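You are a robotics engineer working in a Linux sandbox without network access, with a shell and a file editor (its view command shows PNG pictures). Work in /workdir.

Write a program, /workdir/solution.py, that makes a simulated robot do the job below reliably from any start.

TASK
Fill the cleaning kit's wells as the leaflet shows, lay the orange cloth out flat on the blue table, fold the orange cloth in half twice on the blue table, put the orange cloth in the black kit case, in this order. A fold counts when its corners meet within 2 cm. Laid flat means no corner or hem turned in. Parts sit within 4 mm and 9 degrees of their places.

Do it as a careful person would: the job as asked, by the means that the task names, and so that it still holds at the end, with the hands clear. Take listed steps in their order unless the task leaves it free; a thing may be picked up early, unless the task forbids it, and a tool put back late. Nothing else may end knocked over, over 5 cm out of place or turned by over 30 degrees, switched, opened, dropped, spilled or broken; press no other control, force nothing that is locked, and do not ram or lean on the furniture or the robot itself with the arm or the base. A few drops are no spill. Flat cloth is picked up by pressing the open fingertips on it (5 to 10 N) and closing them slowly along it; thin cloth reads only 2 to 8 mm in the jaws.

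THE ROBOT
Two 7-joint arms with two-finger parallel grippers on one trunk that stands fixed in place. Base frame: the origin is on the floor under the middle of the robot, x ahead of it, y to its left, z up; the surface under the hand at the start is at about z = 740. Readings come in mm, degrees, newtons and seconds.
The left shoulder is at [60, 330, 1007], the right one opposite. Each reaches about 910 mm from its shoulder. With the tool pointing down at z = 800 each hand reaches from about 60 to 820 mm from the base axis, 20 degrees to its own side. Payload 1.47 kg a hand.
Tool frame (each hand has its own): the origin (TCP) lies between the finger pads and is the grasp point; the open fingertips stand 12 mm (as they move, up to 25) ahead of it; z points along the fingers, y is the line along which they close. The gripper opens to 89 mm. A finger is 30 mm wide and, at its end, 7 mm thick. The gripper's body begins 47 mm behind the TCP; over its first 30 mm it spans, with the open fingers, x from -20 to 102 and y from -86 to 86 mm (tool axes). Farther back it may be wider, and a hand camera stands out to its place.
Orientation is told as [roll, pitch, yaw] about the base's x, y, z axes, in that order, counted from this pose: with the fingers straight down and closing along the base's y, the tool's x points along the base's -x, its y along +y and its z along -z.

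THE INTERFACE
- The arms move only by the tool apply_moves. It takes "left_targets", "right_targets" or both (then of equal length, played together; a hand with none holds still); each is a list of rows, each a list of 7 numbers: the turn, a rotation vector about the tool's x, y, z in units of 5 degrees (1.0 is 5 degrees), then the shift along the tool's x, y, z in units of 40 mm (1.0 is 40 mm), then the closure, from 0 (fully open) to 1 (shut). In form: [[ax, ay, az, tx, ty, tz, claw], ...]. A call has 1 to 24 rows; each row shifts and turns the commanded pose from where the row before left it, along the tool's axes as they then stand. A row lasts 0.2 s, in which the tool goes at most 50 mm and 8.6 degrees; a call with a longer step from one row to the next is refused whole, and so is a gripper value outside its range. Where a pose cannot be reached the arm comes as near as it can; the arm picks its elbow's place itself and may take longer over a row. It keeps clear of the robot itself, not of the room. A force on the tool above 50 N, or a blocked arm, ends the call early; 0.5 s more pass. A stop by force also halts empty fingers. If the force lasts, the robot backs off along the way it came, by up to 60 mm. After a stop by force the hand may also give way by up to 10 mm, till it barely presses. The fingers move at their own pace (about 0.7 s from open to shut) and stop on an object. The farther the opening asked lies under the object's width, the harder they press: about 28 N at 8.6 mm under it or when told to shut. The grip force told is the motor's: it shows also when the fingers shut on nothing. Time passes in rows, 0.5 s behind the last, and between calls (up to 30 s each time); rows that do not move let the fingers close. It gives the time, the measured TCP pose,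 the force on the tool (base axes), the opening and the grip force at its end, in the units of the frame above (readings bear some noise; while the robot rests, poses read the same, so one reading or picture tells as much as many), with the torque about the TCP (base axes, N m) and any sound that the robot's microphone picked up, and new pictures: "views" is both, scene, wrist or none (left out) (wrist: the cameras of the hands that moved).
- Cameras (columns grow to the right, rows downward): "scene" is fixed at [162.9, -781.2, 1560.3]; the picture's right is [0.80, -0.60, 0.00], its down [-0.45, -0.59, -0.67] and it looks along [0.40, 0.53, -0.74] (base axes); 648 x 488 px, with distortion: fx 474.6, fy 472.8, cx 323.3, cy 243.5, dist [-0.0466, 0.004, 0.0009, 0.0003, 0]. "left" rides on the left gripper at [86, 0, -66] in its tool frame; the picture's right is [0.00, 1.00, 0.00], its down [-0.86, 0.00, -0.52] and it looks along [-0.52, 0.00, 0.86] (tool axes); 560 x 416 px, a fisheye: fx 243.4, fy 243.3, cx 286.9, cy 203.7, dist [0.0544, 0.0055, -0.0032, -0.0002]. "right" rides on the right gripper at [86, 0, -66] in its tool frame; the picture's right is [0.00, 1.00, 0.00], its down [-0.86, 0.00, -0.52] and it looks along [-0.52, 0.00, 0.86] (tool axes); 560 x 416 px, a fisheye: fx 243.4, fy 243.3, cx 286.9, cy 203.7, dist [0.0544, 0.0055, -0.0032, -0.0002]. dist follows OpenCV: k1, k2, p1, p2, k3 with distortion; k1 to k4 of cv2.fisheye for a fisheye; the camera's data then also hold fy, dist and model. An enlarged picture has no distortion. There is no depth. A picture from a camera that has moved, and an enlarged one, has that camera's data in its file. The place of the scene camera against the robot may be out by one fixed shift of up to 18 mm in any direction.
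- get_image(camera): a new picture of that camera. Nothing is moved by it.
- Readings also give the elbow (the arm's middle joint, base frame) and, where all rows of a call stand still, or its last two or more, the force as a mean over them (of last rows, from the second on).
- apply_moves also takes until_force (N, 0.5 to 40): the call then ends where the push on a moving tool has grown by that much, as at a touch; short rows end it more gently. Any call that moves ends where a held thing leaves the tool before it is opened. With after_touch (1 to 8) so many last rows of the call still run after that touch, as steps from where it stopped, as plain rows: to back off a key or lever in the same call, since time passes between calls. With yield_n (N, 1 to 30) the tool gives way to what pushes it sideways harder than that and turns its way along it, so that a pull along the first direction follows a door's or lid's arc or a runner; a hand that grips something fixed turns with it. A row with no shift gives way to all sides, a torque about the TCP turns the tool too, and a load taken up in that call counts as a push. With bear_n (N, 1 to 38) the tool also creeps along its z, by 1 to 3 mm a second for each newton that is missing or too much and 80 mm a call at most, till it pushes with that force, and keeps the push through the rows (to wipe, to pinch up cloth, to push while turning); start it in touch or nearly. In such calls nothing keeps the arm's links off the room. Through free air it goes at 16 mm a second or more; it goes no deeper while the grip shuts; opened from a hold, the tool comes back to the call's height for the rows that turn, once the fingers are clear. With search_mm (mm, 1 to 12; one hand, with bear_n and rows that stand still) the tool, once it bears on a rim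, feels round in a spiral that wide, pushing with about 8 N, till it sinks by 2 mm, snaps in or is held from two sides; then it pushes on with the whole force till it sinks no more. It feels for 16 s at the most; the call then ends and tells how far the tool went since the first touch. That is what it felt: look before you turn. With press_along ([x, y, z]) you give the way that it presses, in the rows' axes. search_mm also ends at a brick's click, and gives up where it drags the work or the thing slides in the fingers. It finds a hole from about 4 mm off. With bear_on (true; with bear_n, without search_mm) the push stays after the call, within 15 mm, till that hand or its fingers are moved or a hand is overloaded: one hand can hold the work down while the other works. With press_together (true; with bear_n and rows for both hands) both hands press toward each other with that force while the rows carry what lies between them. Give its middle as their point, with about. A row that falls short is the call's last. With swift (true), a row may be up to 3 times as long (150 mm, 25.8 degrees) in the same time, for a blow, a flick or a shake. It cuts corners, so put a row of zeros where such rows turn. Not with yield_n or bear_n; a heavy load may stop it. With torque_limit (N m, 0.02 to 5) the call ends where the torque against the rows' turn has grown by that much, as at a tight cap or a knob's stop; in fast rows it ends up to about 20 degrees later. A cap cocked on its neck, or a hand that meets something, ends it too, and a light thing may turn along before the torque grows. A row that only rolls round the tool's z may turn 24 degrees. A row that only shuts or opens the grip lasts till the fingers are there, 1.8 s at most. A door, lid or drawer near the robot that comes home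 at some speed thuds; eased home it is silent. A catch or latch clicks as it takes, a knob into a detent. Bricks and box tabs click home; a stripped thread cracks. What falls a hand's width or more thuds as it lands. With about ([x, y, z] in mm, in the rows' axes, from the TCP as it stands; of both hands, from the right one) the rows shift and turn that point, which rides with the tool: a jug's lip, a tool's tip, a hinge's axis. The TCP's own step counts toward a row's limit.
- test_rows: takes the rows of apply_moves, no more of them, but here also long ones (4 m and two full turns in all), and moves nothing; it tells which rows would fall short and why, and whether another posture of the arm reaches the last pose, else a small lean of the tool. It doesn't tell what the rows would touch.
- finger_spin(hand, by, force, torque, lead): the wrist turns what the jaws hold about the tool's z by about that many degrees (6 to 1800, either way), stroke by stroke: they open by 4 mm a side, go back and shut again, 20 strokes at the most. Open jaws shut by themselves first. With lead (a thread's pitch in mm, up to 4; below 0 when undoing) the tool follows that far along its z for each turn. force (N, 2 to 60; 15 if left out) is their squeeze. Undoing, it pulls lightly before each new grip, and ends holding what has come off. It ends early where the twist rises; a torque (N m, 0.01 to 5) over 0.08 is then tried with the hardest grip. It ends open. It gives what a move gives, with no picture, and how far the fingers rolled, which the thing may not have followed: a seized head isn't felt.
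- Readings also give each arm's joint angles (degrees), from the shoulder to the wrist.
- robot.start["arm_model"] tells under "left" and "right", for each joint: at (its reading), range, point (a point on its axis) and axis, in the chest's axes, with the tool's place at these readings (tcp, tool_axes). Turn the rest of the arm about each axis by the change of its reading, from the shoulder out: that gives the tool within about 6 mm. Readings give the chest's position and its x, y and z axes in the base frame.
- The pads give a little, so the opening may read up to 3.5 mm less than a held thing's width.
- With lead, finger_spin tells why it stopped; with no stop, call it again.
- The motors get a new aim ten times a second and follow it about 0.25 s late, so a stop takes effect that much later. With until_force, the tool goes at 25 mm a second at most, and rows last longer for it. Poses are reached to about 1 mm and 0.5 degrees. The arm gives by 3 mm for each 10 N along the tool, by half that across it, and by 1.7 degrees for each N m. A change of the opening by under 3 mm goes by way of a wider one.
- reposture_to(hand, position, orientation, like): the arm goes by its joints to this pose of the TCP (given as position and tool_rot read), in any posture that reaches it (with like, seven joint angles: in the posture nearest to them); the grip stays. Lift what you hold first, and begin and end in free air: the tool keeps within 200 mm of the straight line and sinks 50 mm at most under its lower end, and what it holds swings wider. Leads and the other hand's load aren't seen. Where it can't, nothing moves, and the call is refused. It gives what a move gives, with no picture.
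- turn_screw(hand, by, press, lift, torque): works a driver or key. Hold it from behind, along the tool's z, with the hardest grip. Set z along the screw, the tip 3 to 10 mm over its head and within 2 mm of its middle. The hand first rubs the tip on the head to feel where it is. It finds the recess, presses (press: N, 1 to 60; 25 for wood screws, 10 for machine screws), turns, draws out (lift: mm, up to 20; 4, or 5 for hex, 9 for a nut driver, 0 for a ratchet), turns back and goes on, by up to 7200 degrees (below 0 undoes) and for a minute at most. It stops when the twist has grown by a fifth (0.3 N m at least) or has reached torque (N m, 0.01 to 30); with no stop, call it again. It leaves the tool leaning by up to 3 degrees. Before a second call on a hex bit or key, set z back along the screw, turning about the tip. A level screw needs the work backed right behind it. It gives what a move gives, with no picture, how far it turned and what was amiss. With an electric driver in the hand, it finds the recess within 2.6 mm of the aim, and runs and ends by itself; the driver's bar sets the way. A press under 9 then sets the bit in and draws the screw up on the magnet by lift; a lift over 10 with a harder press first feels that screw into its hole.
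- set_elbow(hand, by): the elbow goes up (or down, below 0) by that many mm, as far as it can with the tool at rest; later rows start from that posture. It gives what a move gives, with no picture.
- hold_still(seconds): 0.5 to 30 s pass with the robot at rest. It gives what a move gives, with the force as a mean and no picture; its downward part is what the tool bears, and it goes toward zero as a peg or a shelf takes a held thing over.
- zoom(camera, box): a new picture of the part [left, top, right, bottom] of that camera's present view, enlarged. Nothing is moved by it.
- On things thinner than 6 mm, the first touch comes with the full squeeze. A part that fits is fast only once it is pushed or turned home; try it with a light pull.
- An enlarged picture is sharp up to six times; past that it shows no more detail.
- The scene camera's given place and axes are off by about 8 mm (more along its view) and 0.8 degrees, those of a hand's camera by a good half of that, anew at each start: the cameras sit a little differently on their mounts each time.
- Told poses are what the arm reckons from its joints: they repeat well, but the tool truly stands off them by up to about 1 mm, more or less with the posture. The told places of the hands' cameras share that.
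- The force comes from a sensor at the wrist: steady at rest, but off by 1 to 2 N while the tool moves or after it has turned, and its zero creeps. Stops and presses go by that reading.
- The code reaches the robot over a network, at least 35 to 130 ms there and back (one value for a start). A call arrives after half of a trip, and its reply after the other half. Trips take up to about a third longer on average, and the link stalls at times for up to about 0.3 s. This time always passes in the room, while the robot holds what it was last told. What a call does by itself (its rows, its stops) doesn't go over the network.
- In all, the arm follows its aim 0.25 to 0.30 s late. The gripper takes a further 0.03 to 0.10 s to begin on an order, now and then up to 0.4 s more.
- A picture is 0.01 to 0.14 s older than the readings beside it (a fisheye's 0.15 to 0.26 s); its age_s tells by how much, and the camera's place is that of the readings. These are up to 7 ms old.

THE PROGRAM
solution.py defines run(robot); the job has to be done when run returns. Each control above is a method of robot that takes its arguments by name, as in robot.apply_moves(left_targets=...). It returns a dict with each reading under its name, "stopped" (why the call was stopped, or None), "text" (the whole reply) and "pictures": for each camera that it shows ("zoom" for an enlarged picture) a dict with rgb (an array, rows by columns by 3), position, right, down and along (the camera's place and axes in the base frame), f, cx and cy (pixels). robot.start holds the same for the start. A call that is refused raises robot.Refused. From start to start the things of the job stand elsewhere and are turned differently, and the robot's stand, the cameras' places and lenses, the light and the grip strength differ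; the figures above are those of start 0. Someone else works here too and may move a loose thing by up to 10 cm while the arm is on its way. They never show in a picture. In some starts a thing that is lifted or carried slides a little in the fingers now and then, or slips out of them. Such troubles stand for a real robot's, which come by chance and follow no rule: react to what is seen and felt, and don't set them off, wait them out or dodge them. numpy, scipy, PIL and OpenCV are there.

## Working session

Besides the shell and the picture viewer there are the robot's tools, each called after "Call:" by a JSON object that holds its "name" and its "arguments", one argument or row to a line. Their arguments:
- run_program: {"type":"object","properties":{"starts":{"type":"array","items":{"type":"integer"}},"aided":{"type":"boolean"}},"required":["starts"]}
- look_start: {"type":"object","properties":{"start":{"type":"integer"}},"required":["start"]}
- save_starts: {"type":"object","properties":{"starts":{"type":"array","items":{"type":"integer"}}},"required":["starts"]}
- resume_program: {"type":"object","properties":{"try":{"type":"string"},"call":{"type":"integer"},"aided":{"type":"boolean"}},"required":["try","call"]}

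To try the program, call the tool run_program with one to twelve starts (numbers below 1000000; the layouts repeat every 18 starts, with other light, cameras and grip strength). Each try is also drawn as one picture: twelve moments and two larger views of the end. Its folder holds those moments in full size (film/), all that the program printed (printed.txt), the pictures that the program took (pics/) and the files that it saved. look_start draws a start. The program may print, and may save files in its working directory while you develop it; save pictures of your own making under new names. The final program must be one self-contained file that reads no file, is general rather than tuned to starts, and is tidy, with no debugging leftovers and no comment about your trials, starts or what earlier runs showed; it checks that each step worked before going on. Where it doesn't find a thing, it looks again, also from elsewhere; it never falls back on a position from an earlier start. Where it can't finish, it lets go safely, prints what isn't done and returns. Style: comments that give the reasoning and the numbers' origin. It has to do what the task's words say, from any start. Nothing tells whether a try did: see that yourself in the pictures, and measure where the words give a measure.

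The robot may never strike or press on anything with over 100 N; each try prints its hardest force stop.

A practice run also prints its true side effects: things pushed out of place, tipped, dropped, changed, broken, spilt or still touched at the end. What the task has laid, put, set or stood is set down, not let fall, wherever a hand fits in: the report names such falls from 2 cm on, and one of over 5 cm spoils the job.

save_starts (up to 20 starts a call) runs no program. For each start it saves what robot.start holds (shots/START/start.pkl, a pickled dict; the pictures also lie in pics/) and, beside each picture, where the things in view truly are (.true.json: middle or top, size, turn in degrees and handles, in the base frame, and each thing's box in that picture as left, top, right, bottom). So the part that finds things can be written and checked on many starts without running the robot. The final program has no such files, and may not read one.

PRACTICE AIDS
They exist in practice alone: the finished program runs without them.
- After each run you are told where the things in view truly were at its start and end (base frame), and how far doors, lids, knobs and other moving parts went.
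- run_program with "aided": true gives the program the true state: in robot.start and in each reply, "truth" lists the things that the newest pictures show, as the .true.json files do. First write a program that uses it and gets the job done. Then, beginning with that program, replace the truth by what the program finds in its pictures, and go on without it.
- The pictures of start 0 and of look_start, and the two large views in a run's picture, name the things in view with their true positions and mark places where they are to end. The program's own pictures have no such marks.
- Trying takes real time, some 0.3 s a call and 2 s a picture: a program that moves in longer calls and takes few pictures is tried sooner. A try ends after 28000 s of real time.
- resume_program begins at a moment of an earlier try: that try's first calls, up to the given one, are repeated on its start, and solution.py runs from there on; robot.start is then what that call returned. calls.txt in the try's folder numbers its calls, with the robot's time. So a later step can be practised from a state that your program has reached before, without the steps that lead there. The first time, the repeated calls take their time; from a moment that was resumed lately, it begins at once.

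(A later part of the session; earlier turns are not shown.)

Call:
{"name": "run_program", "arguments": {
  "starts": [1],
  "aided": true
}}

```text
start 1: the program ran to its end; ended at 6 s after 8 calls; force stops 0; side effects: none; picture: runs/002_start1/film.png
truly, at the start (base frame, mm): solvent bottle middle [537.0, -41.0, 784.0], turned 46.0 degrees; swab tube middle [670.0, -228.0, 781.0], turned -96.0 degrees; reel cleaner middle [629.0, -166.0, 776.0], turned -54.0 degrees; orange cloth middle [458.0, 291.0, 760.0], its own corners [[374.0, 351.0, 745.0], [448.0, 292.0, 741.0], [411.0, 231.0, 757.0], [523.0, 401.0, 741.0]], 26% lying open; blue table top [630.0, 50.0, 740.0], turned -90.0 degrees; black kit case top [440.0, -204.0, 744.0], turned -90.0 degrees
truly, at the end (base frame, mm): solvent bottle middle [537.0, -41.0, 784.0], turned 46.0 degrees; swab tube middle [670.0, -228.0, 781.0], turned -96.0 degrees; reel cleaner middle [629.0, -166.0, 776.0], turned -54.0 degrees; orange cloth middle [458.0, 291.0, 760.0], its own corners [[374.0, 351.0, 745.0], [448.0, 292.0, 741.0], [411.0, 231.0, 757.0], [523.0, 401.0, 741.0]], 26% lying open; blue table top [630.0, 50.0, 740.0], turned -90.0 degrees; black kit case top [440.0, -204.0, 744.0], turned -90.0 degrees
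0.1, 1007.0]
chest axes: [[1.0, 0.0, 0.0], [0.0, 1.0, 0.0], [0.0, 0.0, 1.0]]
0.4266812801361084 {'stopped': None, 'text': 'left hand would fall short: row 2, 3, 4 (row 2: joint 7 at its end (1 is at the shoulder); short by 81.0 mm and 0.0 degrees; no clear posture reaches the last pose from here)', 'left hand would fall short': 'row 2, 3, 4 (row 2: joint 7 at its end (1 is at the shoulder); short by 81.0 mm and 0.0 degrees; no clear posture reaches the last pose from here)', 'truth': [{'name': 'solvent bottle', 'centre': [537.0, -41.0, 784.0], 'size': [34.0, 34.0, 87.0], 'yaw': 46.0, 'tilt': 0, 'foot_top_z': [740.0, 827.0]}, {'name': 'swab tube', 'centre': [670.0, -228.0, 781.0], 'size': [23.0, 23.0, 82.0], 'yaw': -96.0, 'tilt': 0, 'foot_top_z': [740.0, 822.0]}, {'name': 'reel cleaner', 'centre': [629.0, -166.0, 776.0], 'size': [56.0, 28.0, 72.0], 'yaw': -54.0, 'tilt': 0, 'foot_top_z': [740.0, 812.0]}, {'name': 'orange cloth', 'centre': [458.0, 291.0, 760.0], 'corners': [[435.0, 195.0, 761.0], [555.0, 291.0, 757.0], [523.0, 401.0, 741.0], [374.0, 351.0, 745.0]], 'top_z': 796.0, 'own_corners': [[374.0, 351.0, 745.0], [448.0, 292.0, 741.0], [411.0, 231.0, 757.0], [523.0, 401.0, 741.0]], 'lies_open': 0.26}, {'name': 'blue table', 'top': [630.0, 50.0, 740.0], 'size': [1180.0, 680.0], 'yaw': -90.0}, {'name': 'black kit case', 'top': [440.0, -204.0, 744.0], 'size': [198.0, 194.0], 'yaw': -90.0}], 'pictures': {}}
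0.5166597366333008 {'stopped': None, 'text': 'every row is in reach', 'every row is in reach': '', 'truth': [{'name': 'solvent bottle', 'centre': [537.0, -41.0, 784.0], 'size': [34.0, 34.0, 87.0], 'yaw': 46.0, 'tilt': 0, 'foot_top_z': [740.0, 827.0]}, {'name': 'swab tube', 'centre': [670.0, -228.0, 781.0], 'size': [23.0, 23.0, 82.0], 'yaw': -96.0, 'tilt': 0, 'foot_top_z': [740.0, 822.0]}, {'name': 'reel cleaner', 'centre': [629.0, -166.0, 776.0], 'size': [56.0, 28.0, 72.0], 'yaw': -54.0, 'tilt': 0, 'foot_top_z': [740.0, 812.0]}, {'name': 'orange cloth', 'centre': [458.0, 291.0, 760.0], 'corners': [[435.0, 195.0, 761.0], [555.0, 291.0, 757.0], [523.0, 401.0, 741.0], [374.0, 351.0, 745.0]], 'top_z': 796.0, 'own_corners': [[374.0, 351.0, 745.0], [448.0, 292.0, 741.0], [411.0, 231.0, 757.0], [523.0, 401.0, 741.0]], 'lies_open': 0.26}, {'name': 'blue table', 'top': [630.0, 50.0, 740.0], 'size': [1180.0, 680.0], 'yaw': -90.0}, {'name': 'black kit case', 'top': [440.0, -204.0, 744.0], 'size': [198.0, 194.0], 'yaw': -90.0}], 'pictures': {}}
['Refused', 'start']
```

```bash
cd /workdir; ls -R runs | head -50; cut -c1-600 runs/002_start1/printed.txt | head -60; cat runs/002_start1/calls.txt | cut -c1-200
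```

```text
runs:
002_start1

runs/002_start1:
calls.txt
film
film.png
pics
printed.txt
solution.py

runs/002_start1/film:
00_0s.png
01_0s.png
02_0s.png
03_6s.png
04_6s.png
05_6s.png
06_6s.png
07_6s.png
08_6s.png
09_6s.png
10_6s.png
11_6s.png

runs/002_start1/pics:
000_left.json
000_left.png
000_right.json
000_right.png
000_scene.json
000_scene.png
001_zoom.json
001_zoom.png
002_zoom.json
002_zoom.png
003_zoom.json
003_zoom.png
004_left.json
004_left.png
006_left.json
006_left.png
006_scene.json
006_scene.png
/workdir/runs/002_start1 ['.link', 'solution.py', 'printed.txt', 'pics'] 3.13.15 (main, Aug  5 2026, 12:25:43) [GCC 15.3.0] 2
[{'name': 'solvent bottle', 'centre': [537.0, -41.0, 784.0], 'size': [34.0, 34.0, 87.0], 'yaw': 46.0, 'tilt': 0, 'foot_top_z': [740.0, 827.0]}, {'name': 'swab tube', 'centre': [670.0, -228.0, 781.0], 'size': [23.0, 23.0, 82.0], 'yaw': -96.0, 'tilt': 0, 'foot_top_z': [740.0, 822.0]}, {'name': 'reel cleaner', 'centre': [629.0, -166.0, 776.0], 'size': [56.0, 28.0, 72.0], 'yaw': -54.0, 'tilt': 0, 'foot_top_z': [740.0, 812.0]}, {'name': 'orange cloth', 'centre': [458.0, 291.0, 760.0], 'corners': [[435.0, 195.0, 761.0], [555.0, 291.0, 757.0], [523.0, 401.0, 741.0], [374.0, 351.0, 745.0]], 'top_z': 7
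0.866187334060669 dict_keys(['stopped', 'text', '2.78 times; it has an f, cx and cy of its own', 'truth', 'pictures']) 2.78 times; it has an f, cx and cy of its own
zoom {'position': array([ 172.3,  -52.7, 2050.5]), 'right': array([ 0.1215, -0.9926,  0.    ]), 'down': array([-0.9497, -0.1162, -0.2909]), 'along': array([ 0.2887,  0.0353, -0.9568]), 'f': 1690.5, 'cx': -46.6, 'cy': 571.1, 'age_s': 0.065, 'rgb': (488, 648, 3)}
0.7481036186218262 dict_keys(['stopped', 'text', '2.03 times; it has an f, cx and cy of its own', 'truth', 'pictures']) 2.03 times; it has an f, cx and cy of its own
zoom {'position': array([ 345.9,  165. , 1107.1]), 'right': array([-2.e-04,  1.e+00, -3.e-04]), 'down': array([8.553e-01, 3.000e-04, 5.182e-01]), 'along': array([ 5.182e-01, -2.000e-04, -8.553e-01]), 'f': 493.9, 'cx': 15.4, 'cy': 411.6, 'age_s': 0.241, 'rgb': (560, 560, 3)}
[{'name': 'solvent bottle', 'centre': [537.0, -41.0, 784.0], 'size': [34.0, 34.0, 87.0], 'yaw': 46.0, 'tilt': 0, 'foot_top_z': [740.0, 827.0]}, {'name': 'swab tube', 'centre': [670.0, -228.0, 781.0], 'size': [23.0, 23.0, 82.0], 'yaw': -96.0, 'tilt': 0, 'foot_top_z': [740.0, 822.0]}, {'name': 'reel cleaner', 'centre': [629.0, -166.0, 776.0], 'size': [56.0, 28.0, 72.0], 'yaw': -54.0, 'tilt': 0, 'foot_top_z': [740.0, 812.0]}, {'name': 'orange cloth', 'centre': [458.0, 291.0, 760.0], 'corners': [[435.0, 195.0, 761.0], [555.0, 291.0, 757.0], [523.0, 401.0, 741.0], [374.0, 351.0, 745.0]], 'top_z': 7
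0.653435468673706 dict_keys(['stopped', 'text', '4.56 times; it has an f, cx and cy of its own', 'truth', 'pictures']) 4.56 times; it has an f, cx and cy of its own
zoom {'position': array([ 345.9,  165. , 1107.1]), 'right': array([-2.e-04,  1.e+00, -4.e-04]), 'down': array([8.553e-01, 3.000e-04, 5.182e-01]), 'along': array([ 5.182e-01, -3.000e-04, -8.553e-01]), 'f': 1111.0, 'cx': -198.9, 'cy': 512.5, 'age_s': 0.245, 'rgb': (560, 560, 3)}
0.8908486366271973 dict_keys(['stopped', 'text', 'taken', 'truth', 'pictures']) taken
1.4652349948883057 dict_keys(['stopped', 'text', 'clock', 'left_position', 'left_tool_rot', 'left_ft_force', 'left_torque', 'left_finger_gap', 'left_grip_force', 'left_joint angles', 'left_elbow', 'right_position', 'right_tool_rot', 'right_ft_force', 'right_torque', 'right_finger_gap', 'right_grip_force', 'right_joint angles', 'right_elbow', "left joints allow a turn about the tool's z of", 'chest position', 'chest axes', 'truth', 'pictures']) clock: 3.0
left_position: [432.9, 244.5, 1041.3]
left_tool_rot: [0.0, -0.1, -0.1]
left_ft_force: [-0.1, 0.0, -0.1]
left_torque: [0.0, -0.01, 0.0]
left_finger_gap: 0.0
left_grip_force: 19.4
left_joint angles: [35.5, -20.0, -19.3, 123.6, -6.7, 75.4, -161.1]
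left_elbow: [25.9, 375.0, 1298.9]
right_position: [443.3, -675.5, 984.6]
right_tool_rot: [0.0, 0.0, 0.0]
right_ft_force: [0.1, 0.5, -0.1]
right_torque: [-0.09, 0.02, 0.0]
right_finger_gap: 88.8
right_grip_force: 0.0
right_joint angles: [-38.5, 8.2, -3.8, 104.0, 0.6, 67.8, 137.6]
right_elbow: [131.0, -390.9, 1289.2]
left joints allow a turn about the tool's z of: [20.0, -350.0]
chest position: [-0.1, 0.1, 1007.0]
chest axes: [[1.0, 0.0, 0.0], [0.0, 1.0, 0.0], [0.0, 0.0, 1.0]]
[{'name': 'solvent bottle', 'centre': [537.0, -41.0, 784.0], 'size': [34.0, 34.0, 87.0], 'yaw': 46.0, 'tilt': 0, 'foot_top_z': [740.0, 827.0]}, {'name': 'swab tube', 'centre': [670.0, -228.0, 781.0], 'size': [23.0, 23.0, 82.0], 'yaw': -96.0, 'tilt': 0, 'foot_top_z': [740.0, 822.0]}, {'name': 'reel cleaner', 'centre': [629.0, -166.0, 776.0], 'size': [56.0, 28.0, 72.0], 'yaw': -54.0, 'tilt': 0, 'foot_top_z': [740.0, 812.0]}, {'name': 'orange cloth', 'centre': [458.0, 291.0, 760.0], 'corners': [[435.0, 195.0, 761.0], [555.0, 291.0, 757.0], [523.0, 401.0, 741.0], [374.0, 351.0, 745.0]], 'top_z': 7
2.927867889404297 dict_keys(['stopped', 'text', 'clock', 'left_position', 'left_tool_rot', 'left_ft_force', 'left_torque', 'left_finger_gap', 'left_grip_force', 'left_joint angles', 'left_elbow', 'right_position', 'right_tool_rot', 'right_ft_force', 'right_torque', 'right_finger_gap', 'right_grip_force', 'right_joint angles', 'right_elbow', "left joints allow a turn about the tool's z of", 'chest position', 'chest axes', 'truth', 'pictures']) clock: 5.6
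left_position: [432.3, 244.7, 961.5]
left_tool_rot: [0.0, 0.0, -0.1]
left_ft_force: [0.0, 0.2, 0.7]
left_torque: [-0.03, 0.0, 0.01]
left_finger_gap: 0.0
left_grip_force: 18.8
left_joint angles: [35.1, -17.5, -20.5, 134.6, -6.9, 62.0, -161.4]
left_elbow: [37.0, 368.9, 1301.0]
right_position: [443.3, -675.5, 984.6]
right_tool_rot: [0.0, 0.0, 0.0]
right_ft_force: [0.0, 0.4, 0.3]
right_torque: [-0.07, 0.0, 0.01]
right_finger_gap: 88.8
right_grip_force: 0.0
right_joint angles: [-38.5, 8.2, -3.8, 104.0, 0.6, 67.8, 137.6]
right_elbow: [131.0, -390.9, 1289.2]
left joints allow a turn about the tool's z of: [60.0, -350.0]
chest position: [-0.1, 0.1, 1007.0]
chest axes: [[1.0, 0.0, 0.0], [0.0, 1.0, 0.0], [0.0, 0.0, 1.0]]
0.4266812801361084 {'stopped': None, 'text': 'left hand would fall short: row 2, 3, 4 (row 2: joint 7 at its end (1 is at the shoulder); short by 81.0 mm and 0.0 degrees; no clear posture reaches the last pose from here)', 'left hand would fall short': 'row 2, 3, 4 (row 2: joint 7 at its end (1 is at the shoulder); short by 81.0 mm and 0.0 degrees; no clear posture reaches the last pose from here)', 'truth': [{'name': 'solvent bottle', 'centre': [537.0, -41.0, 784.0], 'size': [34.0, 34.0, 87.0], 'yaw': 46.0, 'tilt': 0, 'foot_top_z': [740.0, 827.0]}, {'name': 'swab tube', 'centre': [670.0, -228
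0.5166597366333008 {'stopped': None, 'text': 'every row is in reach', 'every row is in reach': '', 'truth': [{'name': 'solvent bottle', 'centre': [537.0, -41.0, 784.0], 'size': [34.0, 34.0, 87.0], 'yaw': 46.0, 'tilt': 0, 'foot_top_z': [740.0, 827.0]}, {'name': 'swab tube', 'centre': [670.0, -228.0, 781.0], 'size': [23.0, 23.0, 82.0], 'yaw': -96.0, 'tilt': 0, 'foot_top_z': [740.0, 822.0]}, {'name': 'reel cleaner', 'centre': [629.0, -166.0, 776.0], 'size': [56.0, 28.0, 72.0], 'yaw': -54.0, 'tilt': 0, 'foot_top_z': [740.0, 812.0]}, {'name': 'orange cloth', 'centre': [458.0, 291.0, 760.0], 'corner
['Refused', 'start']
1 0.1 s zoom
2 0.1 s zoom
3 0.2 s zoom
4 0.2 s get_image
5 3.0 s apply_moves
6 5.6 s apply_moves
7 5.7 s test_rows
8 5.7 s test_rows
```

```bash
cd /workdir; cat > dev/mont.py <<'EOF'
#!/usr/bin/env python3
import sys
from PIL import Image, ImageDraw
def mont(files,out,cols=3,w=None,label=True):
    ims=[Image.open(f).convert('RGB') if isinstance(f,str) else Image.fromarray(f) for f in files]
    if w: ims=[im.resize((w,int(im.size[1]*w/im.size[0])),Image.LANCZOS) for im in ims]
    W=max(i.size[0] for i in ims);H=max(i.size[1] for i in ims)
    rows=(len(ims)+cols-1)//cols
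    M=Image.new('RGB',(W*min(cols,len(ims)),H*rows))
    for i,im in enumerate(ims):
        if label and isinstance(files[i],str): ImageDraw.Draw(im).text((3,3),files[i][-34:],fill=(255,255,0))
        M.paste(im,((i%cols)*W,(i//cols)*H))
    M.save(out)
if __name__=='__main__':
    mont(sys.argv[4:],sys.argv[1],int(sys.argv[2]),int(sys.argv[3]) or None)
EOF
chmod +x dev/mont.py; dev/mont.py pics/a.png 3 0 runs/002_start1/pics/00[123]_zoom.png
```

```text
(no output)
```

View /workdir/pics/a.png

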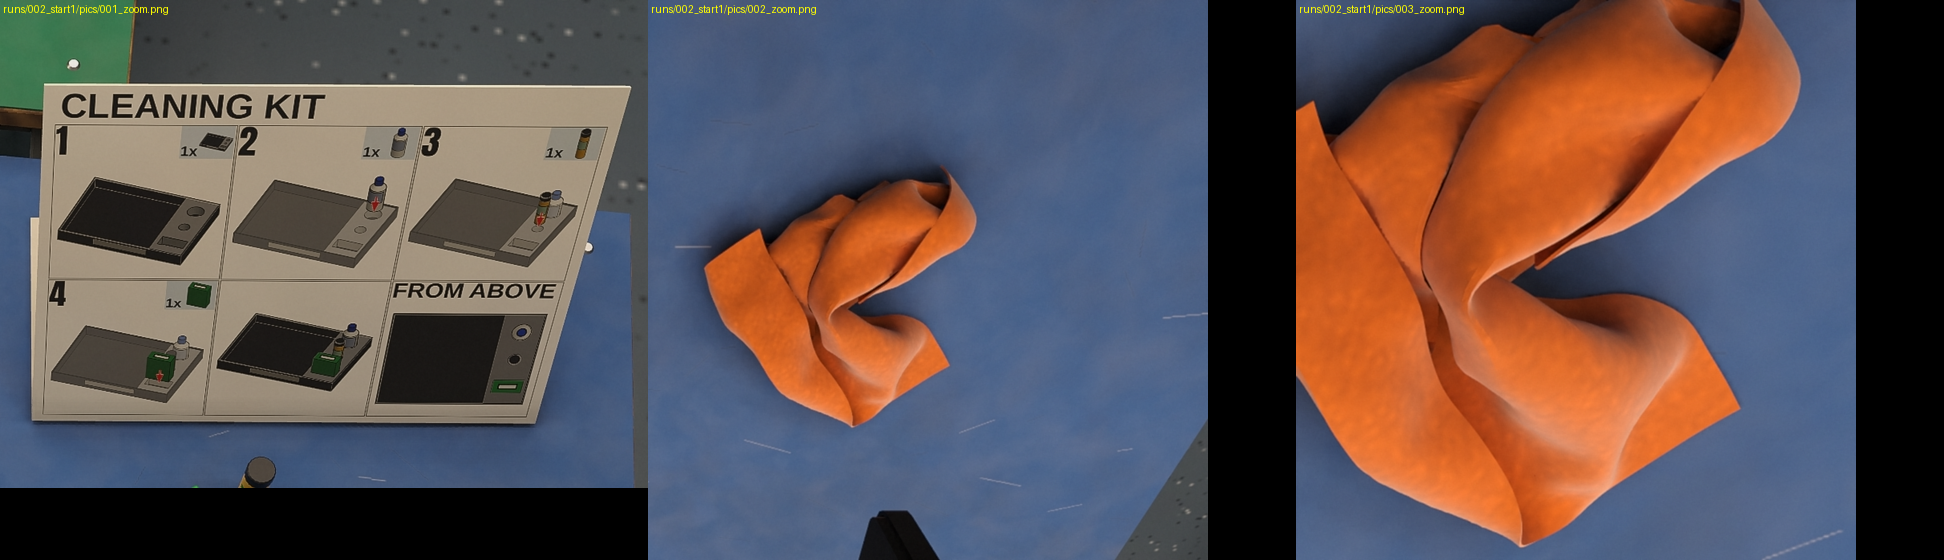

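```bash
cd /workdir
cat > dev/base.py <<'EOF'
import numpy as np
import cv2
from scipy.spatial.transform import Rotation as Rot

HANDS = ('left', 'right')
DOWN = np.diag([-1.0, 1.0, -1.0])
UP = np.array([0.0, 0.0, 1.0])
MAX_GAP = 89.0


def unit(v):
    v = np.asarray(v, float)
    return v / max(np.linalg.norm(v), 1e-9)


def heading(v):
    return float(np.degrees(np.arctan2(v[1], v[0])))


def direction(deg):
    return np.array([np.cos(np.radians(deg)), np.sin(np.radians(deg))])


def wrap(deg, period=360.0):
    return (deg + period / 2) % period - period / 2


def at(xy, z):
    return np.array([xy[0], xy[1], z], float)


def pose(p, yaw, lean=(0.0, 0.0)):
    return np.array([p[0], p[1], p[2], yaw, lean[0], lean[1]], float)


def lean_matrix(lean):
    return Rot.from_rotvec([lean[1], -lean[0], 0.0], degrees=True).as_matrix()


def axes(q):
    return lean_matrix(q[4:6]) @ Rot.from_euler('z', q[3], degrees=True).as_matrix() @ DOWN


class Arms:
    def __init__(self, robot):
        self.robot = robot
        self.state = dict(robot.start)
        if 'left_position' not in self.state:
            self.state.update(robot.hold_still(seconds=0.5))
        self.shoulder = {'left': np.array([60., 330, 1007]), 'right': np.array([60., -330, 1007])}
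        self.opening = {h: (self.gap(h) if self.state[h + '_grip_force'] < 5 else 0.0) for h in HANDS}

    def note(self, reply):
        self.state.update(reply)
        return reply

    def gap(self, hand):
        return self.state[hand + '_finger_gap']

    def force(self, hand):
        return np.array(self.state[hand + '_ft_force'])

    def tcp(self, hand):
        return np.array(self.state[hand + '_position'], float)

    def axes(self, hand):
        return Rot.from_euler('xyz', self.state[hand + '_tool_rot'], degrees=True).as_matrix() @ DOWN

    def mid_yaw(self, hand, p):
        return 180.0 + heading(np.asarray(p)[:2] - self.shoulder[hand][:2])

    def pose(self, hand):
        p, R = self.tcp(hand), self.axes(hand)
        z = R[:, 2]
        lean = unit(z[:2]) * np.degrees(np.arccos(np.clip(-z[2], -1, 1)))
        yaw = heading((lean_matrix(lean).T @ R @ DOWN)[:, 0])
        j7 = self.state[hand + '_joint angles'][6]
        guess = self.mid_yaw(hand, p) + (j7 if hand == 'left' else -j7)
        return pose(p, guess + wrap(yaw - guess), lean)

    def rows(self, paths, step, turn, gaps):
        """paths: hand -> list of poses (same length)"""
        hands = list(paths)
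        last = {h: self.pose(h) for h in hands}
        dense = {h: [last[h]] for h in hands}
        for k in range(len(paths[hands[0]])):
            n = 1
            for h in hands:
                d = paths[h][k] - dense[h][-1]
                n = max(n, int(np.ceil(np.linalg.norm(d[:3]) / step)), int(np.ceil((abs(d[3]) + np.linalg.norm(d[4:])) / turn)))
            for h in hands:
                a = dense[h][-1]
                dense[h] += [a + (paths[h][k] - a) * (i + 1) / n for i in range(n)]
        out = {}
        for h in hands:
            n = len(dense[h]) - 1
            g = np.linspace(self.opening[h], gaps.get(h, self.opening[h]), n + 1)[1:]
            out[h] = []
            for a, b, gap in zip(dense[h], dense[h][1:], g):
                R = axes(a)
                spin = Rot.from_matrix(R.T @ axes(b)).as_rotvec(degrees=True) / 5
                out[h].append([*map(float, spin), *map(float, R.T @ (b[:3] - a[:3]) / 40), float(np.clip(1 - gap / MAX_GAP, 0, 1))])
        return out

    def move(self, paths, step=45.0, turn=8.0, gaps=None, **options):
        gaps = gaps or {}
        paths = {h: list(np.atleast_2d(p)) for h, p in paths.items()}
        rows = self.rows(paths, step, turn, gaps)
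        n = len(next(iter(rows.values())))
        for i in range(0, n, 24):
            reply = self.note(self.robot.apply_moves(**{h + '_targets': r[i:i + 24] for h, r in rows.items()}, **options))
            if reply['stopped']:
                break
        self.opening.update(gaps)
        return reply

    def grip(self, gaps, rows=1, **options):
        t = {}
        for h, gap in gaps.items():
            g = np.linspace(self.opening[h], gap, rows + 1)[1:]
            t[h + '_targets'] = [[0, 0, 0, 0, 0, 0, float(np.clip(1 - x / MAX_GAP, 0, 1))] for x in g]
        self.opening.update(gaps)
        return self.note(self.robot.apply_moves(**t, **options))

    def reposture(self, hand, q):
        az = self.mid_yaw(hand, q) - 180
        s = -1 if hand == 'left' else 1
        like = [s * az, -10, 0, 120, 0, 70, s * (180 + az - q[3])]
        rpy = Rot.from_matrix(axes(q) @ DOWN).as_euler('xyz', degrees=True)
        return self.note(self.robot.reposture_to(hand=hand, position=[float(v) for v in q[:3]], orientation=[float(v) for v in rpy], like=[float(v) for v in like]))
EOF
cat > dev/dbg.py <<'EOF'
import time, numpy as np
T0=time.time()
def f(v,n=0): return np.round(np.asarray(v,float),n).tolist() if n else [int(round(x)) for x in np.ravel(v)]
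def show(A,hand,tag='',r=None):
    s=A.state
    print(f"[{time.time()-T0:.0f}s/{s['clock']}] {tag} {hand} {f(A.pose(hand),1)} gap {s[hand+'_finger_gap']} F {s[hand+'_ft_force']} j {f(s[hand+'_joint angles'])} stop={s['stopped']}",flush=True)
def extra(r):
    return [l for l in r['text'].split('\n') if not l.startswith(('left_','right_','chest','clock'))]
def thing(r,name):
    for t in r.get('truth',[]):
        if t['name']==name: return t
EOF
cat > solution.py <<'EOF'
import sys; sys.path.insert(0,'/workdir/dev')
from base import *
from dbg import *
def run(robot):
    A=Arms(robot)
    c=thing(robot.start,'orange cloth'); print(c)
    r=A.reposture('left',pose([450,330,1000],270)); show(A,'left'); print(extra(r))
    r=A.reposture('right',pose([450,-200,1000],90)); show(A,'right')
    h='left'
    A.move({h:pose([450,520,790],270)}); show(A,h)
    for g in (89,70,50,30,15,0):
        A.grip({h:g})
        r=A.move({h:pose([450,520,740],270)},step=2.5,until_force=3); show(A,h,'touch'); print(extra(r))
        A.move({h:pose([450,520,780],270)}); show(A,h)
    A.move({h:pose([450,520,850],270)},gaps={h:40})
    k=np.array(c['own_corners'][3]); ctr=np.array(c['centre'])
    p=k[:2]+np.array([0,-22])
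    A.move({h:[pose(at(p,850),270),pose(at(p,775),270)]},views='wrist'); show(A,h)
    r=A.move({h:pose(at(p,745),270)},step=2.5,until_force=3); show(A,h,'touch')
    r=A.grip({h:0},rows=10,bear_n=6,views='wrist'); show(A,h,'pinch'); print(extra(r),thing(r,'orange cloth'))
    r=A.move({h:pose(at(p,850),270)},step=20,views='both'); show(A,h);print(extra(r),thing(r,'orange cloth'))
    r=A.move({h:[pose([480,330,1100],270),pose([450,200,1260],270)]},step=30,views='both'); show(A,h);print(extra(r),thing(r,'orange cloth'))
    r=A.move({'right':pose([450,-150,1000],90,(0,55))},views='wrist'); show(A,'right');print(extra(r),thing(r,'orange cloth'))
    for y in (225,180,135,90,45):
        A.move({h:pose([450,200,1260],y)}); show(A,h)
        r=robot.get_image(camera='right');print(thing(r,'orange cloth'))
EOF
```

```text
(no output)
```

Call:
{"name": "run_program", "arguments": {
  "starts": [1],
  "aided": true
}}

```text
start 1: the program ran to its end; ended at 63 s after 38 calls; force stops 0; side effects: none; picture: runs/003_start1/film.png
truly, at the start (base frame, mm): solvent bottle middle [537.0, -41.0, 784.0], turned 46.0 degrees; swab tube middle [670.0, -228.0, 781.0], turned -96.0 degrees; reel cleaner middle [629.0, -166.0, 776.0], turned -54.0 degrees; orange cloth middle [458.0, 291.0, 760.0], its own corners [[374.0, 351.0, 745.0], [448.0, 292.0, 741.0], [411.0, 231.0, 757.0], [523.0, 401.0, 741.0]], 26% lying open; blue table top [630.0, 50.0, 740.0], turned -90.0 degrees; black kit case top [440.0, -204.0, 744.0], turned -90.0 degrees
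truly, at the end (base frame, mm): solvent bottle middle [537.0, -41.0, 784.0], turned 46.0 degrees; swab tube middle [670.0, -228.0, 781.0], turned -96.0 degrees; reel cleaner middle [629.0, -166.0, 776.0], turned -54.0 degrees; orange cloth middle [458.0, 292.0, 760.0], its own corners [[374.0, 349.0, 742.0], [449.0, 293.0, 741.0], [411.0, 232.0, 758.0], [525.0, 408.0, 741.0]], 27% lying open; blue table top [630.0, 50.0, 740.0], turned -90.0 degrees; black kit case top [440.0, -204.0, 744.0], turned -90.0 degrees; black kit case middle [440.0, -240.0, 755.0], turned -90.0 degrees; leaflet middle [842.0, -245.0, 873.0], turned -84.0 degrees
 the tool's z of: [110.0, -240.0]"] {'name': 'orange cloth', 'centre': [458.0, 292.0, 760.0], 'corners': [[435.0, 196.0, 760.0], [556.0, 291.0, 757.0], [525.0, 408.0, 741.0], [374.0, 349.0, 742.0]], 'top_z': 799.0, 'own_corners': [[374.0, 349.0, 742.0], [449.0, 293.0, 741.0], [411.0, 232.0, 758.0], [525.0, 408.0, 741.0]], 'lies_open': 0.27}
[42s/55.1]  left [450.6, 200.0, 1260.3, 225.2, -0.0, 0.3] gap 0.0 F [-0.2, 0.1, 0.1] j [7, 0, 11, 67, 0, 113, 64] stop=None
{'name': 'orange cloth', 'centre': [458.0, 292.0, 760.0], 'corners': [[435.0, 196.0, 760.0], [556.0, 291.0, 757.0], [525.0, 408.0, 741.0], [374.0, 349.0, 742.0]], 'top_z': 799.0, 'own_corners': [[374.0, 349.0, 742.0], [449.0, 293.0, 741.0], [411.0, 232.0, 758.0], [525.0, 408.0, 741.0]], 'lies_open': 0.27}
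[44s/56.9]  left [449.3, 200.2, 1259.5, 179.8, -0.1, 0.0] gap 0.0 F [0.1, -0.5, 0.4] j [7, 0, 11, 67, 0, 113, 18] stop=None
{'name': 'orange cloth', 'centre': [458.0, 292.0, 760.0], 'corners': [[435.0, 196.0, 760.0], [556.0, 291.0, 757.0], [525.0, 408.0, 741.0], [374.0, 349.0, 742.0]], 'top_z': 799.0, 'own_corners': [[374.0, 349.0, 742.0], [449.0, 293.0, 741.0], [411.0, 232.0, 758.0], [525.0, 408.0, 741.0]], 'lies_open': 0.27}
[46s/58.8]  left [449.9, 199.6, 1260.7, 135.2, 0.0, 0.0] gap 0.0 F [0.7, -0.3, 0.0] j [8, 0, 11, 67, 0, 113, -26] stop=None
{'name': 'orange cloth', 'centre': [458.0, 292.0, 760.0], 'corners': [[435.0, 196.0, 760.0], [556.0, 291.0, 757.0], [525.0, 408.0, 741.0], [374.0, 349.0, 742.0]], 'top_z': 799.0, 'own_corners': [[374.0, 349.0, 742.0], [449.0, 293.0, 741.0], [411.0, 232.0, 758.0], [525.0, 408.0, 741.0]], 'lies_open': 0.27}
[48s/60.6]  left [450.8, 200.0, 1259.4, 89.6, 0.1, -0.0] gap 0.0 F [0.1, -0.2, 0.0] j [8, 0, 11, 67, 0, 113, -72] stop=None
{'name': 'orange cloth', 'centre': [458.0, 292.0, 760.0], 'corners': [[435.0, 196.0, 760.0], [556.0, 291.0, 757.0], [525.0, 408.0, 741.0], [374.0, 349.0, 742.0]], 'top_z': 799.0, 'own_corners': [[374.0, 349.0, 742.0], [449.0, 293.0, 741.0], [411.0, 232.0, 758.0], [525.0, 408.0, 741.0]], 'lies_open': 0.27}
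[50s/62.5]  left [449.8, 200.0, 1259.5, 45.1, -0.2, -0.1] gap 0.0 F [0.0, -0.2, 0.0] j [8, 0, 10, 67, 0, 113, -116] stop=None
{'name': 'orange cloth', 'centre': [458.0, 292.0, 760.0], 'corners': [[435.0, 196.0, 760.0], [556.0, 291.0, 757.0], [525.0, 408.0, 741.0], [374.0, 349.0, 742.0]], 'top_z': 799.0, 'own_corners': [[374.0, 349.0, 742.0], [449.0, 293.0, 741.0], [411.0, 232.0, 758.0], [525.0, 408.0, 741.0]], 'lies_open': 0.27}
```

```bash
cd /workdir; cut -c1-200 runs/003_start1/printed.txt | head -32
```

```text
{'name': 'orange cloth', 'centre': [458.0, 291.0, 760.0], 'corners': [[435.0, 195.0, 761.0], [555.0, 291.0, 757.0], [523.0, 401.0, 741.0], [374.0, 351.0, 745.0]], 'top_z': 796.0, 'own_corners': [[374.
[2s/5.5]  left [449.3, 329.8, 999.7, 269.9, 0.1, -0.1] gap 88.8 F [0.7, -0.1, 0.0] j [-5, -17, 4, 129, 2, 68, 89] stop=None
[]
[4s/8.1]  right [450.3, -201.1, 1000.0, 90.1, 0.2, 0.2] gap 88.8 F [0.5, -1.6, 1.7] j [14, -12, 4, 125, 1, 68, 107] stop=None
[5s/10.1]  left [449.9, 520.3, 791.0, 269.9, -0.1, -0.1] gap 88.8 F [0.2, -0.8, 0.0] j [-17, 11, -9, 136, 3, 33, 62] stop=None
[7s/15.0] touch left [449.7, 521.0, 752.3, 270.0, -0.1, 0.1] gap 88.8 F [-0.4, 0.0, 0.8] j [-17, 17, -8, 136, 5, 27, 60] stop=stopped in row 18 (left hand): the force on the tool changed by as much as
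["left joints allow a turn about the tool's z of: [280.0, -150.0]", "stopped in row 18 (left hand): the force on the tool changed by as much as was asked; the commanded pose now lies on the row's line
[7s/15.8]  left [449.1, 519.1, 780.1, 270.0, 0.4, 0.2] gap 88.8 F [0.2, -0.1, -0.1] j [-17, 13, -9, 137, 4, 30, 61] stop=None
[9s/19.4] touch left [449.9, 519.4, 758.8, 270.0, -0.1, 0.1] gap 70.0 F [-0.6, 0.1, 0.6] j [-17, 16, -9, 136, 5, 28, 60] stop=stopped in row 11 (left hand): the force on the tool changed by as much as
["left joints allow a turn about the tool's z of: [280.0, -150.0]", "stopped in row 11 (left hand): the force on the tool changed by as much as was asked; the commanded pose now lies on the row's line
[10s/20.4]  left [450.0, 519.9, 780.0, 270.0, 0.1, -0.4] gap 70.0 F [0.3, 0.1, -0.3] j [-17, 13, -9, 136, 5, 31, 60] stop=None
[11s/23.9] touch left [450.2, 520.2, 762.9, 270.0, 0.0, -0.3] gap 50.0 F [0.0, 0.1, 0.2] j [-17, 16, -9, 136, 6, 28, 60] stop=stopped in row 9 (left hand): the force on the tool changed by as much as 
["left joints allow a turn about the tool's z of: [280.0, -150.0]", "stopped in row 9 (left hand): the force on the tool changed by as much as was asked; the commanded pose now lies on the row's line,
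[12s/24.7]  left [449.3, 519.9, 779.6, 269.9, 0.0, 0.2] gap 50.0 F [-0.1, -0.2, -0.3] j [-16, 13, -10, 137, 4, 31, 61] stop=None
[13s/27.9] touch left [449.7, 519.7, 765.2, 269.9, 0.0, 0.1] gap 30.0 F [0.1, 0.3, 0.9] j [-16, 15, -9, 137, 5, 28, 61] stop=stopped in row 8 (left hand): the force on the tool changed by as much as w
["left joints allow a turn about the tool's z of: [280.0, -150.0]", "stopped in row 8 (left hand): the force on the tool changed by as much as was asked; the commanded pose now lies on the row's line,
[14s/28.6]  left [449.6, 520.4, 779.5, 269.9, 0.0, 0.2] gap 30.0 F [0.0, 0.0, 0.2] j [-16, 13, -10, 136, 4, 31, 61] stop=None
[16s/31.8] touch left [450.4, 519.7, 765.2, 270.4, -0.0, 0.2] gap 14.8 F [0.2, -0.3, 0.7] j [-16, 15, -9, 136, 5, 28, 61] stop=stopped in row 8 (left hand): the force on the tool changed by as much as
["left joints allow a turn about the tool's z of: [280.0, -150.0]", "stopped in row 8 (left hand): the force on the tool changed by as much as was asked; the commanded pose now lies on the row's line,
[16s/32.6]  left [449.2, 520.5, 779.4, 269.9, 0.1, -0.3] gap 14.8 F [0.4, 0.2, -0.1] j [-16, 13, -10, 136, 5, 31, 60] stop=None
[18s/35.9] touch left [449.7, 520.4, 764.6, 269.9, 0.1, -0.3] gap 0.0 F [-0.4, -0.3, 0.0] j [-16, 15, -9, 136, 6, 28, 60] stop=stopped in row 9 (left hand): the force on the tool changed by as much as
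["left joints allow a turn about the tool's z of: [280.0, -150.0]", "stopped in row 9 (left hand): the force on the tool changed by as much as was asked; the commanded pose now lies on the row's line,
[18s/36.6]  left [449.5, 519.6, 779.3, 269.9, 0.0, 0.2] gap 0.0 F [-0.6, -0.2, 0.1] j [-16, 13, -10, 137, 4, 31, 61] stop=None
[21s/39.4]  left [524.3, 378.2, 775.0, 270.1, -0.3, -0.2] gap 40.0 F [0.2, -0.2, -0.3] j [-4, 18, -2, 129, 2, 33, 83] stop=None
[24s/41.2] touch left [523.6, 379.4, 766.0, 270.1, -0.3, -0.2] gap 40.0 F [-0.7, -0.2, 1.3] j [-4, 20, -2, 129, 2, 32, 83] stop=stopped in row 6 (left hand): the force on the tool changed by as much a
[32s/45.8] pinch left [524.6, 379.6, 766.0, 270.0, 0.1, -0.1] gap 0.0 F [-0.4, 0.2, 5.5] j [-4, 20, -2, 129, 2, 31, 83] stop=None
["left joints allow a turn about the tool's z of: [300.0, -130.0]"] {'name': 'orange cloth', 'centre': [458.0, 293.0, 760.0], 'corners': [[436.0, 196.0, 760.0], [555.0, 294.0, 759.0], [526.0, 408.0, 7
[35s/47.4]  left [521.3, 378.8, 847.2, 270.0, 0.0, -0.1] gap 0.0 F [-0.3, 0.2, 0.3] j [-3, 9, -3, 128, 1, 44, 83] stop=None
["left joints allow a turn about the tool's z of: [260.0, -90.0]"] {'name': 'orange cloth', 'centre': [458.0, 292.0, 760.0], 'corners': [[435.0, 196.0, 760.0], [556.0, 291.0, 757.0], [525.0, 408.0, 74
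[39s/51.3]  left [452.2, 198.6, 1259.7, 270.1, -0.1, -0.1] gap 0.0 F [-0.2, 0.6, -0.3] j [7, 0, 11, 66, 0, 113, 109] stop=None
["left joints allow a turn about the tool's z of: [280.0, -60.0]"] {'name': 'orange cloth', 'centre': [458.0, 292.0, 760.0], 'corners': [[435.0, 196.0, 760.0], [556.0, 291.0, 757.0], [525.0, 408.0, 74
[41s/53.3]  right [449.3, -149.7, 999.8, 90.1, 0.0, 54.9] gap 88.8 F [-1.7, -0.5, 1.8] j [17, -11, -16, 136, 58, 68, 62] stop=None
```

```bash
cd /workdir; ls runs/003_start1/pics/*.png; dev/mont.py pics/a.png 3 0 $(ls runs/003_start1/pics/*_left.png | sed -n 2,4p)
```

```text
runs/003_start1/pics/000_left.png
runs/003_start1/pics/000_right.png
runs/003_start1/pics/000_scene.png
runs/003_start1/pics/029_left.png
runs/003_start1/pics/032_left.png
runs/003_start1/pics/033_left.png
runs/003_start1/pics/033_scene.png
runs/003_start1/pics/034_left.png
runs/003_start1/pics/034_scene.png
runs/003_start1/pics/035_right.png
runs/003_start1/pics/037_right.png
runs/003_start1/pics/040_right.png
runs/003_start1/pics/042_right.png
runs/003_start1/pics/044_right.png
runs/003_start1/pics/047_right.png
```

View /workdir/pics/a.png

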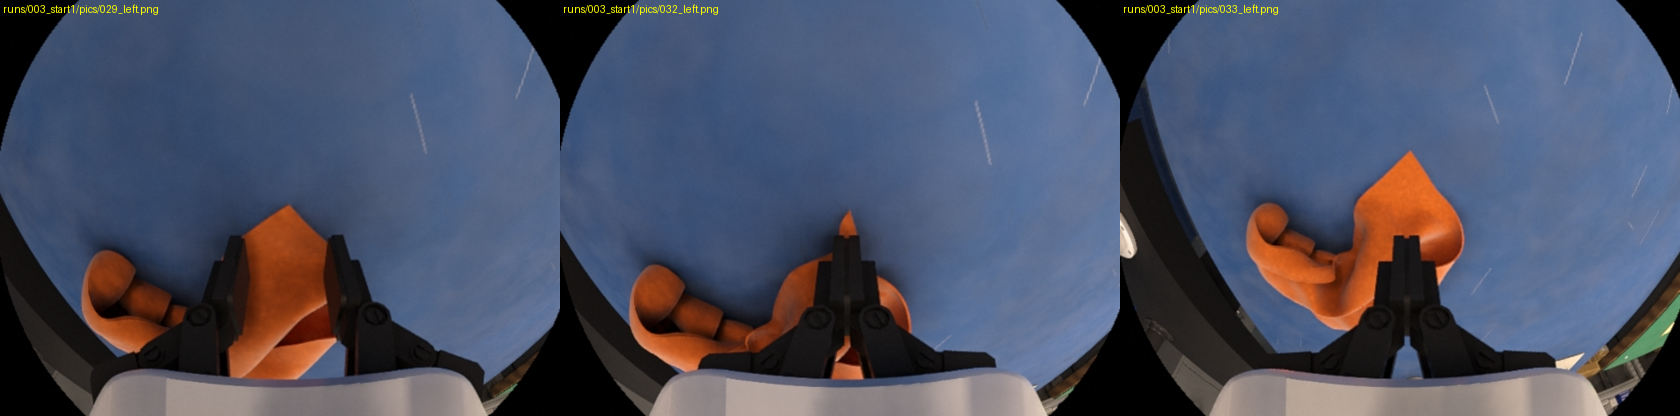

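```bash
cd /workdir
cat > dev/dbg.py <<'EOF'
import time, numpy as np, os, pickle
from PIL import Image
T0=time.time()
LOG=open('log.txt','a')
def log(*a): print(*a,file=LOG,flush=True)
def f(v,n=0): return np.round(np.asarray(v,float),n).tolist() if n else [int(round(x)) for x in np.ravel(v)]
def show(A,hand,tag='',r=None):
    s=A.state
    log(f"[{time.time()-T0:.0f}s/{s['clock']}] {tag} {hand[0]} {f(A.pose(hand))} gap {s[hand+'_finger_gap']} F {s[hand+'_ft_force']} j {f(s[hand+'_joint angles'])} {(s['stopped'] or '')[18:75]}")
def extra(r):
    return [l for l in r['text'].split('\n') if not l.startswith(('left','right','chest','clock'))]
def thing(r,name):
    for t in r.get('truth',[]):
        if t['name']==name: return t
def cl(r):
    t=thing(r,'orange cloth')
    if t: log('     cloth',[f(c) for c in t.get('own_corners',[])],'top',t.get('top_z'),'open',t.get('lies_open'),{k:v for k,v in t.items() if k not in('name','centre','corners','own_corners','top_z','lies_open','box')})
    return t
N=[0]
def snap(name,rgb):
    os.makedirs('my',exist_ok=True)
    if isinstance(rgb,dict):
        if 'pictures' in rgb:
            for c,p in rgb['pictures'].items(): snap(name+'_'+c,p['rgb'])
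            return
        rgb=rgb['rgb']
    Image.fromarray(np.ascontiguousarray(rgb).astype(np.uint8)).save(f'my/{N[0]:03d}_{name}.jpg',quality=92); N[0]+=1
EOF
cat > solution.py <<'EOF'
import sys; sys.path.insert(0,'/workdir/dev')
from base import *
from dbg import *
def tip(g): return np.interp(g,[0,15,30,50,70,89],[24.6,25.2,25.2,22.9,18.8,12.3])
def run(robot):
    A=Arms(robot)
    c=thing(robot.start,'orange cloth')
    r=A.reposture('left',pose([450,330,1000],270))
    r=A.reposture('right',pose([450,-200,1000],90))
    h='left'
    for g,ins in ((55,28),(60,35),(75,40),(89,45)):
        k=np.array(c['own_corners'][3])
        p=k[:2]+np.array([0,-ins])
        r=A.move({h:[pose(at(p,850),270),pose(at(p,750+tip(g)),270)]},gaps={h:g},views='wrist'); show(A,h); snap('pre',r)
        r=A.move({h:pose(at(p,735+tip(g)),270)},step=2.5,until_force=3); show(A,h,'touch')
        r=A.grip({h:0},rows=12,bear_n=7,views='wrist'); show(A,h,'pinch'); cl(r); snap('pinch',r)
        r=A.move({h:pose(at(p,830),270)},step=20,views='wrist'); show(A,h);log(extra(r));c=cl(r); snap('lift',r)
        if c['own_corners'][3][2]>770: break
    r=A.move({h:[pose([480,330,1100],270),pose([450,200,1260],270)]},step=30,views='both'); show(A,h);cl(r); snap('up',r)
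    r=A.move({'right':pose([450,-150,1060],90,(0,55))},views='wrist'); show(A,'right');cl(r); snap('side',r)
    for y in (225,180,135,90,45):
        A.move({h:pose([450,200,1260],y)}); show(A,h)
        r=robot.zoom(camera='right',box=[150,60,430,340]);cl(r); snap('side',r)
EOF
```

```text
(no output)
```

Call:
{"name": "run_program", "arguments": {
  "starts": [1],
  "aided": true
}}

```text
start 1: the program ran to its end; ended at 34 s after 18 calls; force stops 0; side effects: kit cloth is still touched; picture: runs/004_start1/film.png
truly, at the start (base frame, mm): solvent bottle middle [537.0, -41.0, 784.0], turned 46.0 degrees; swab tube middle [670.0, -228.0, 781.0], turned -96.0 degrees; reel cleaner middle [629.0, -166.0, 776.0], turned -54.0 degrees; orange cloth middle [458.0, 291.0, 760.0], its own corners [[374.0, 351.0, 745.0], [448.0, 292.0, 741.0], [411.0, 231.0, 757.0], [523.0, 401.0, 741.0]], 26% lying open; blue table top [630.0, 50.0, 740.0], turned -90.0 degrees; black kit case top [440.0, -204.0, 744.0], turned -90.0 degrees
truly, at the end (base frame, mm): solvent bottle middle [537.0, -41.0, 784.0], turned 46.0 degrees; swab tube middle [670.0, -228.0, 781.0], turned -96.0 degrees; reel cleaner middle [629.0, -166.0, 776.0], turned -54.0 degrees; orange cloth middle [475.0, 214.0, 1098.0], its own corners [[434.0, 208.0, 1021.0], [536.0, 230.0, 921.0], [450.0, 273.0, 1036.0], [427.0, 185.0, 1242.0]], 15% lying open; blue table top [630.0, 50.0, 740.0], turned -90.0 degrees; black kit case top [440.0, -204.0, 744.0], turned -90.0 degrees; black kit case middle [440.0, -240.0, 755.0], turned -90.0 degrees
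```

```bash
cd /workdir; R=$(ls -d runs/* | tail -1); cat $R/log.txt; dev/mont.py pics/a.png 5 390 $R/my/*
```

```text
[6s/9.9]  l [524, 374, 772, 270, 0, 0] gap 54.8 F [1.0, -0.8, 0.2] j [-7, 18, 2, 130, -1, 32, 85] 
[9s/11.7] touch l [523, 373, 764, 270, 0, 0] gap 55.2 F [-0.5, 0.2, 0.4] j [-7, 20, 2, 130, -1, 31, 85] left hand): the force on the tool changed by as much as w
[20s/17.3] pinch l [524, 374, 766, 270, 0, 0] gap 2.4 F [-1.3, 0.2, 7.2] j [-7, 19, 1, 130, -1, 31, 86] 
     cloth [[374, 349, 742], [448, 293, 741], [412, 231, 759], [529, 402, 749]] top 799.0 open 0.23 {}
[26s/18.9]  l [521, 373, 826, 270, 0, 0] gap 2.4 F [-0.6, 0.3, 0.3] j [-6, 11, 1, 129, 0, 40, 85] 
[]
     cloth [[373, 350, 741], [449, 293, 741], [428, 235, 769], [526, 402, 809]] top 829.0 open 0.24 {}
[38s/22.9]  l [449, 200, 1260, 270, 0, 0] gap 2.4 F [-0.5, 0.3, -0.5] j [4, -1, 15, 68, 0, 113, 108] 
     cloth [[442, 204, 1024], [435, 83, 936], [487, 140, 1038], [454, 229, 1243]] top 1261.0 open 0.16 {}
[44s/24.9]  r [449, -150, 1060, 90, 0, 55] gap 88.8 F [-1.8, -0.9, 1.8] j [17, -15, -16, 131, 54, 73, 70] 
     cloth [[460, 215, 1030], [431, 102, 932], [487, 147, 1038], [454, 229, 1243]] top 1261.0 open 0.15 {}
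[49s/26.7]  l [451, 200, 1260, 225, 0, 0] gap 2.4 F [-0.3, -0.3, -0.1] j [4, 0, 14, 66, 0, 114, 63] 
     cloth [[465, 203, 1028], [367, 148, 931], [442, 133, 1039], [475, 215, 1242]] top 1261.0 open 0.15 {}
[56s/28.6]  l [449, 200, 1261, 180, 0, 0] gap 2.4 F [-0.2, -0.2, -0.2] j [4, 0, 14, 67, 0, 113, 18] 
     cloth [[460, 189, 1028], [358, 223, 930], [399, 159, 1039], [477, 194, 1243]] top 1261.0 open 0.15 {}
[60s/30.4]  l [450, 200, 1260, 135, 0, 0] gap 2.4 F [-0.3, -0.4, -0.6] j [5, 0, 14, 67, 0, 113, -26] 
     cloth [[438, 189, 1020], [423, 284, 922], [386, 209, 1038], [465, 176, 1241]] top 1258.0 open 0.14 {}
[65s/32.3]  l [450, 200, 1260, 90, 0, 0] gap 2.4 F [0.0, -0.2, -0.1] j [5, 0, 14, 67, 0, 113, -71] 
     cloth [[436, 191, 1021], [477, 291, 923], [407, 255, 1038], [444, 173, 1241]] top 1258.0 open 0.15 {}
[70s/34.1]  l [450, 200, 1260, 45, 0, 0] gap 2.4 F [-0.5, -0.2, -0.3] j [5, 0, 13, 67, 0, 113, -117] 
     cloth [[435, 208, 1021], [536, 230, 921], [452, 272, 1036], [427, 185, 1242]] top 1258.0 open 0.15 {}
```

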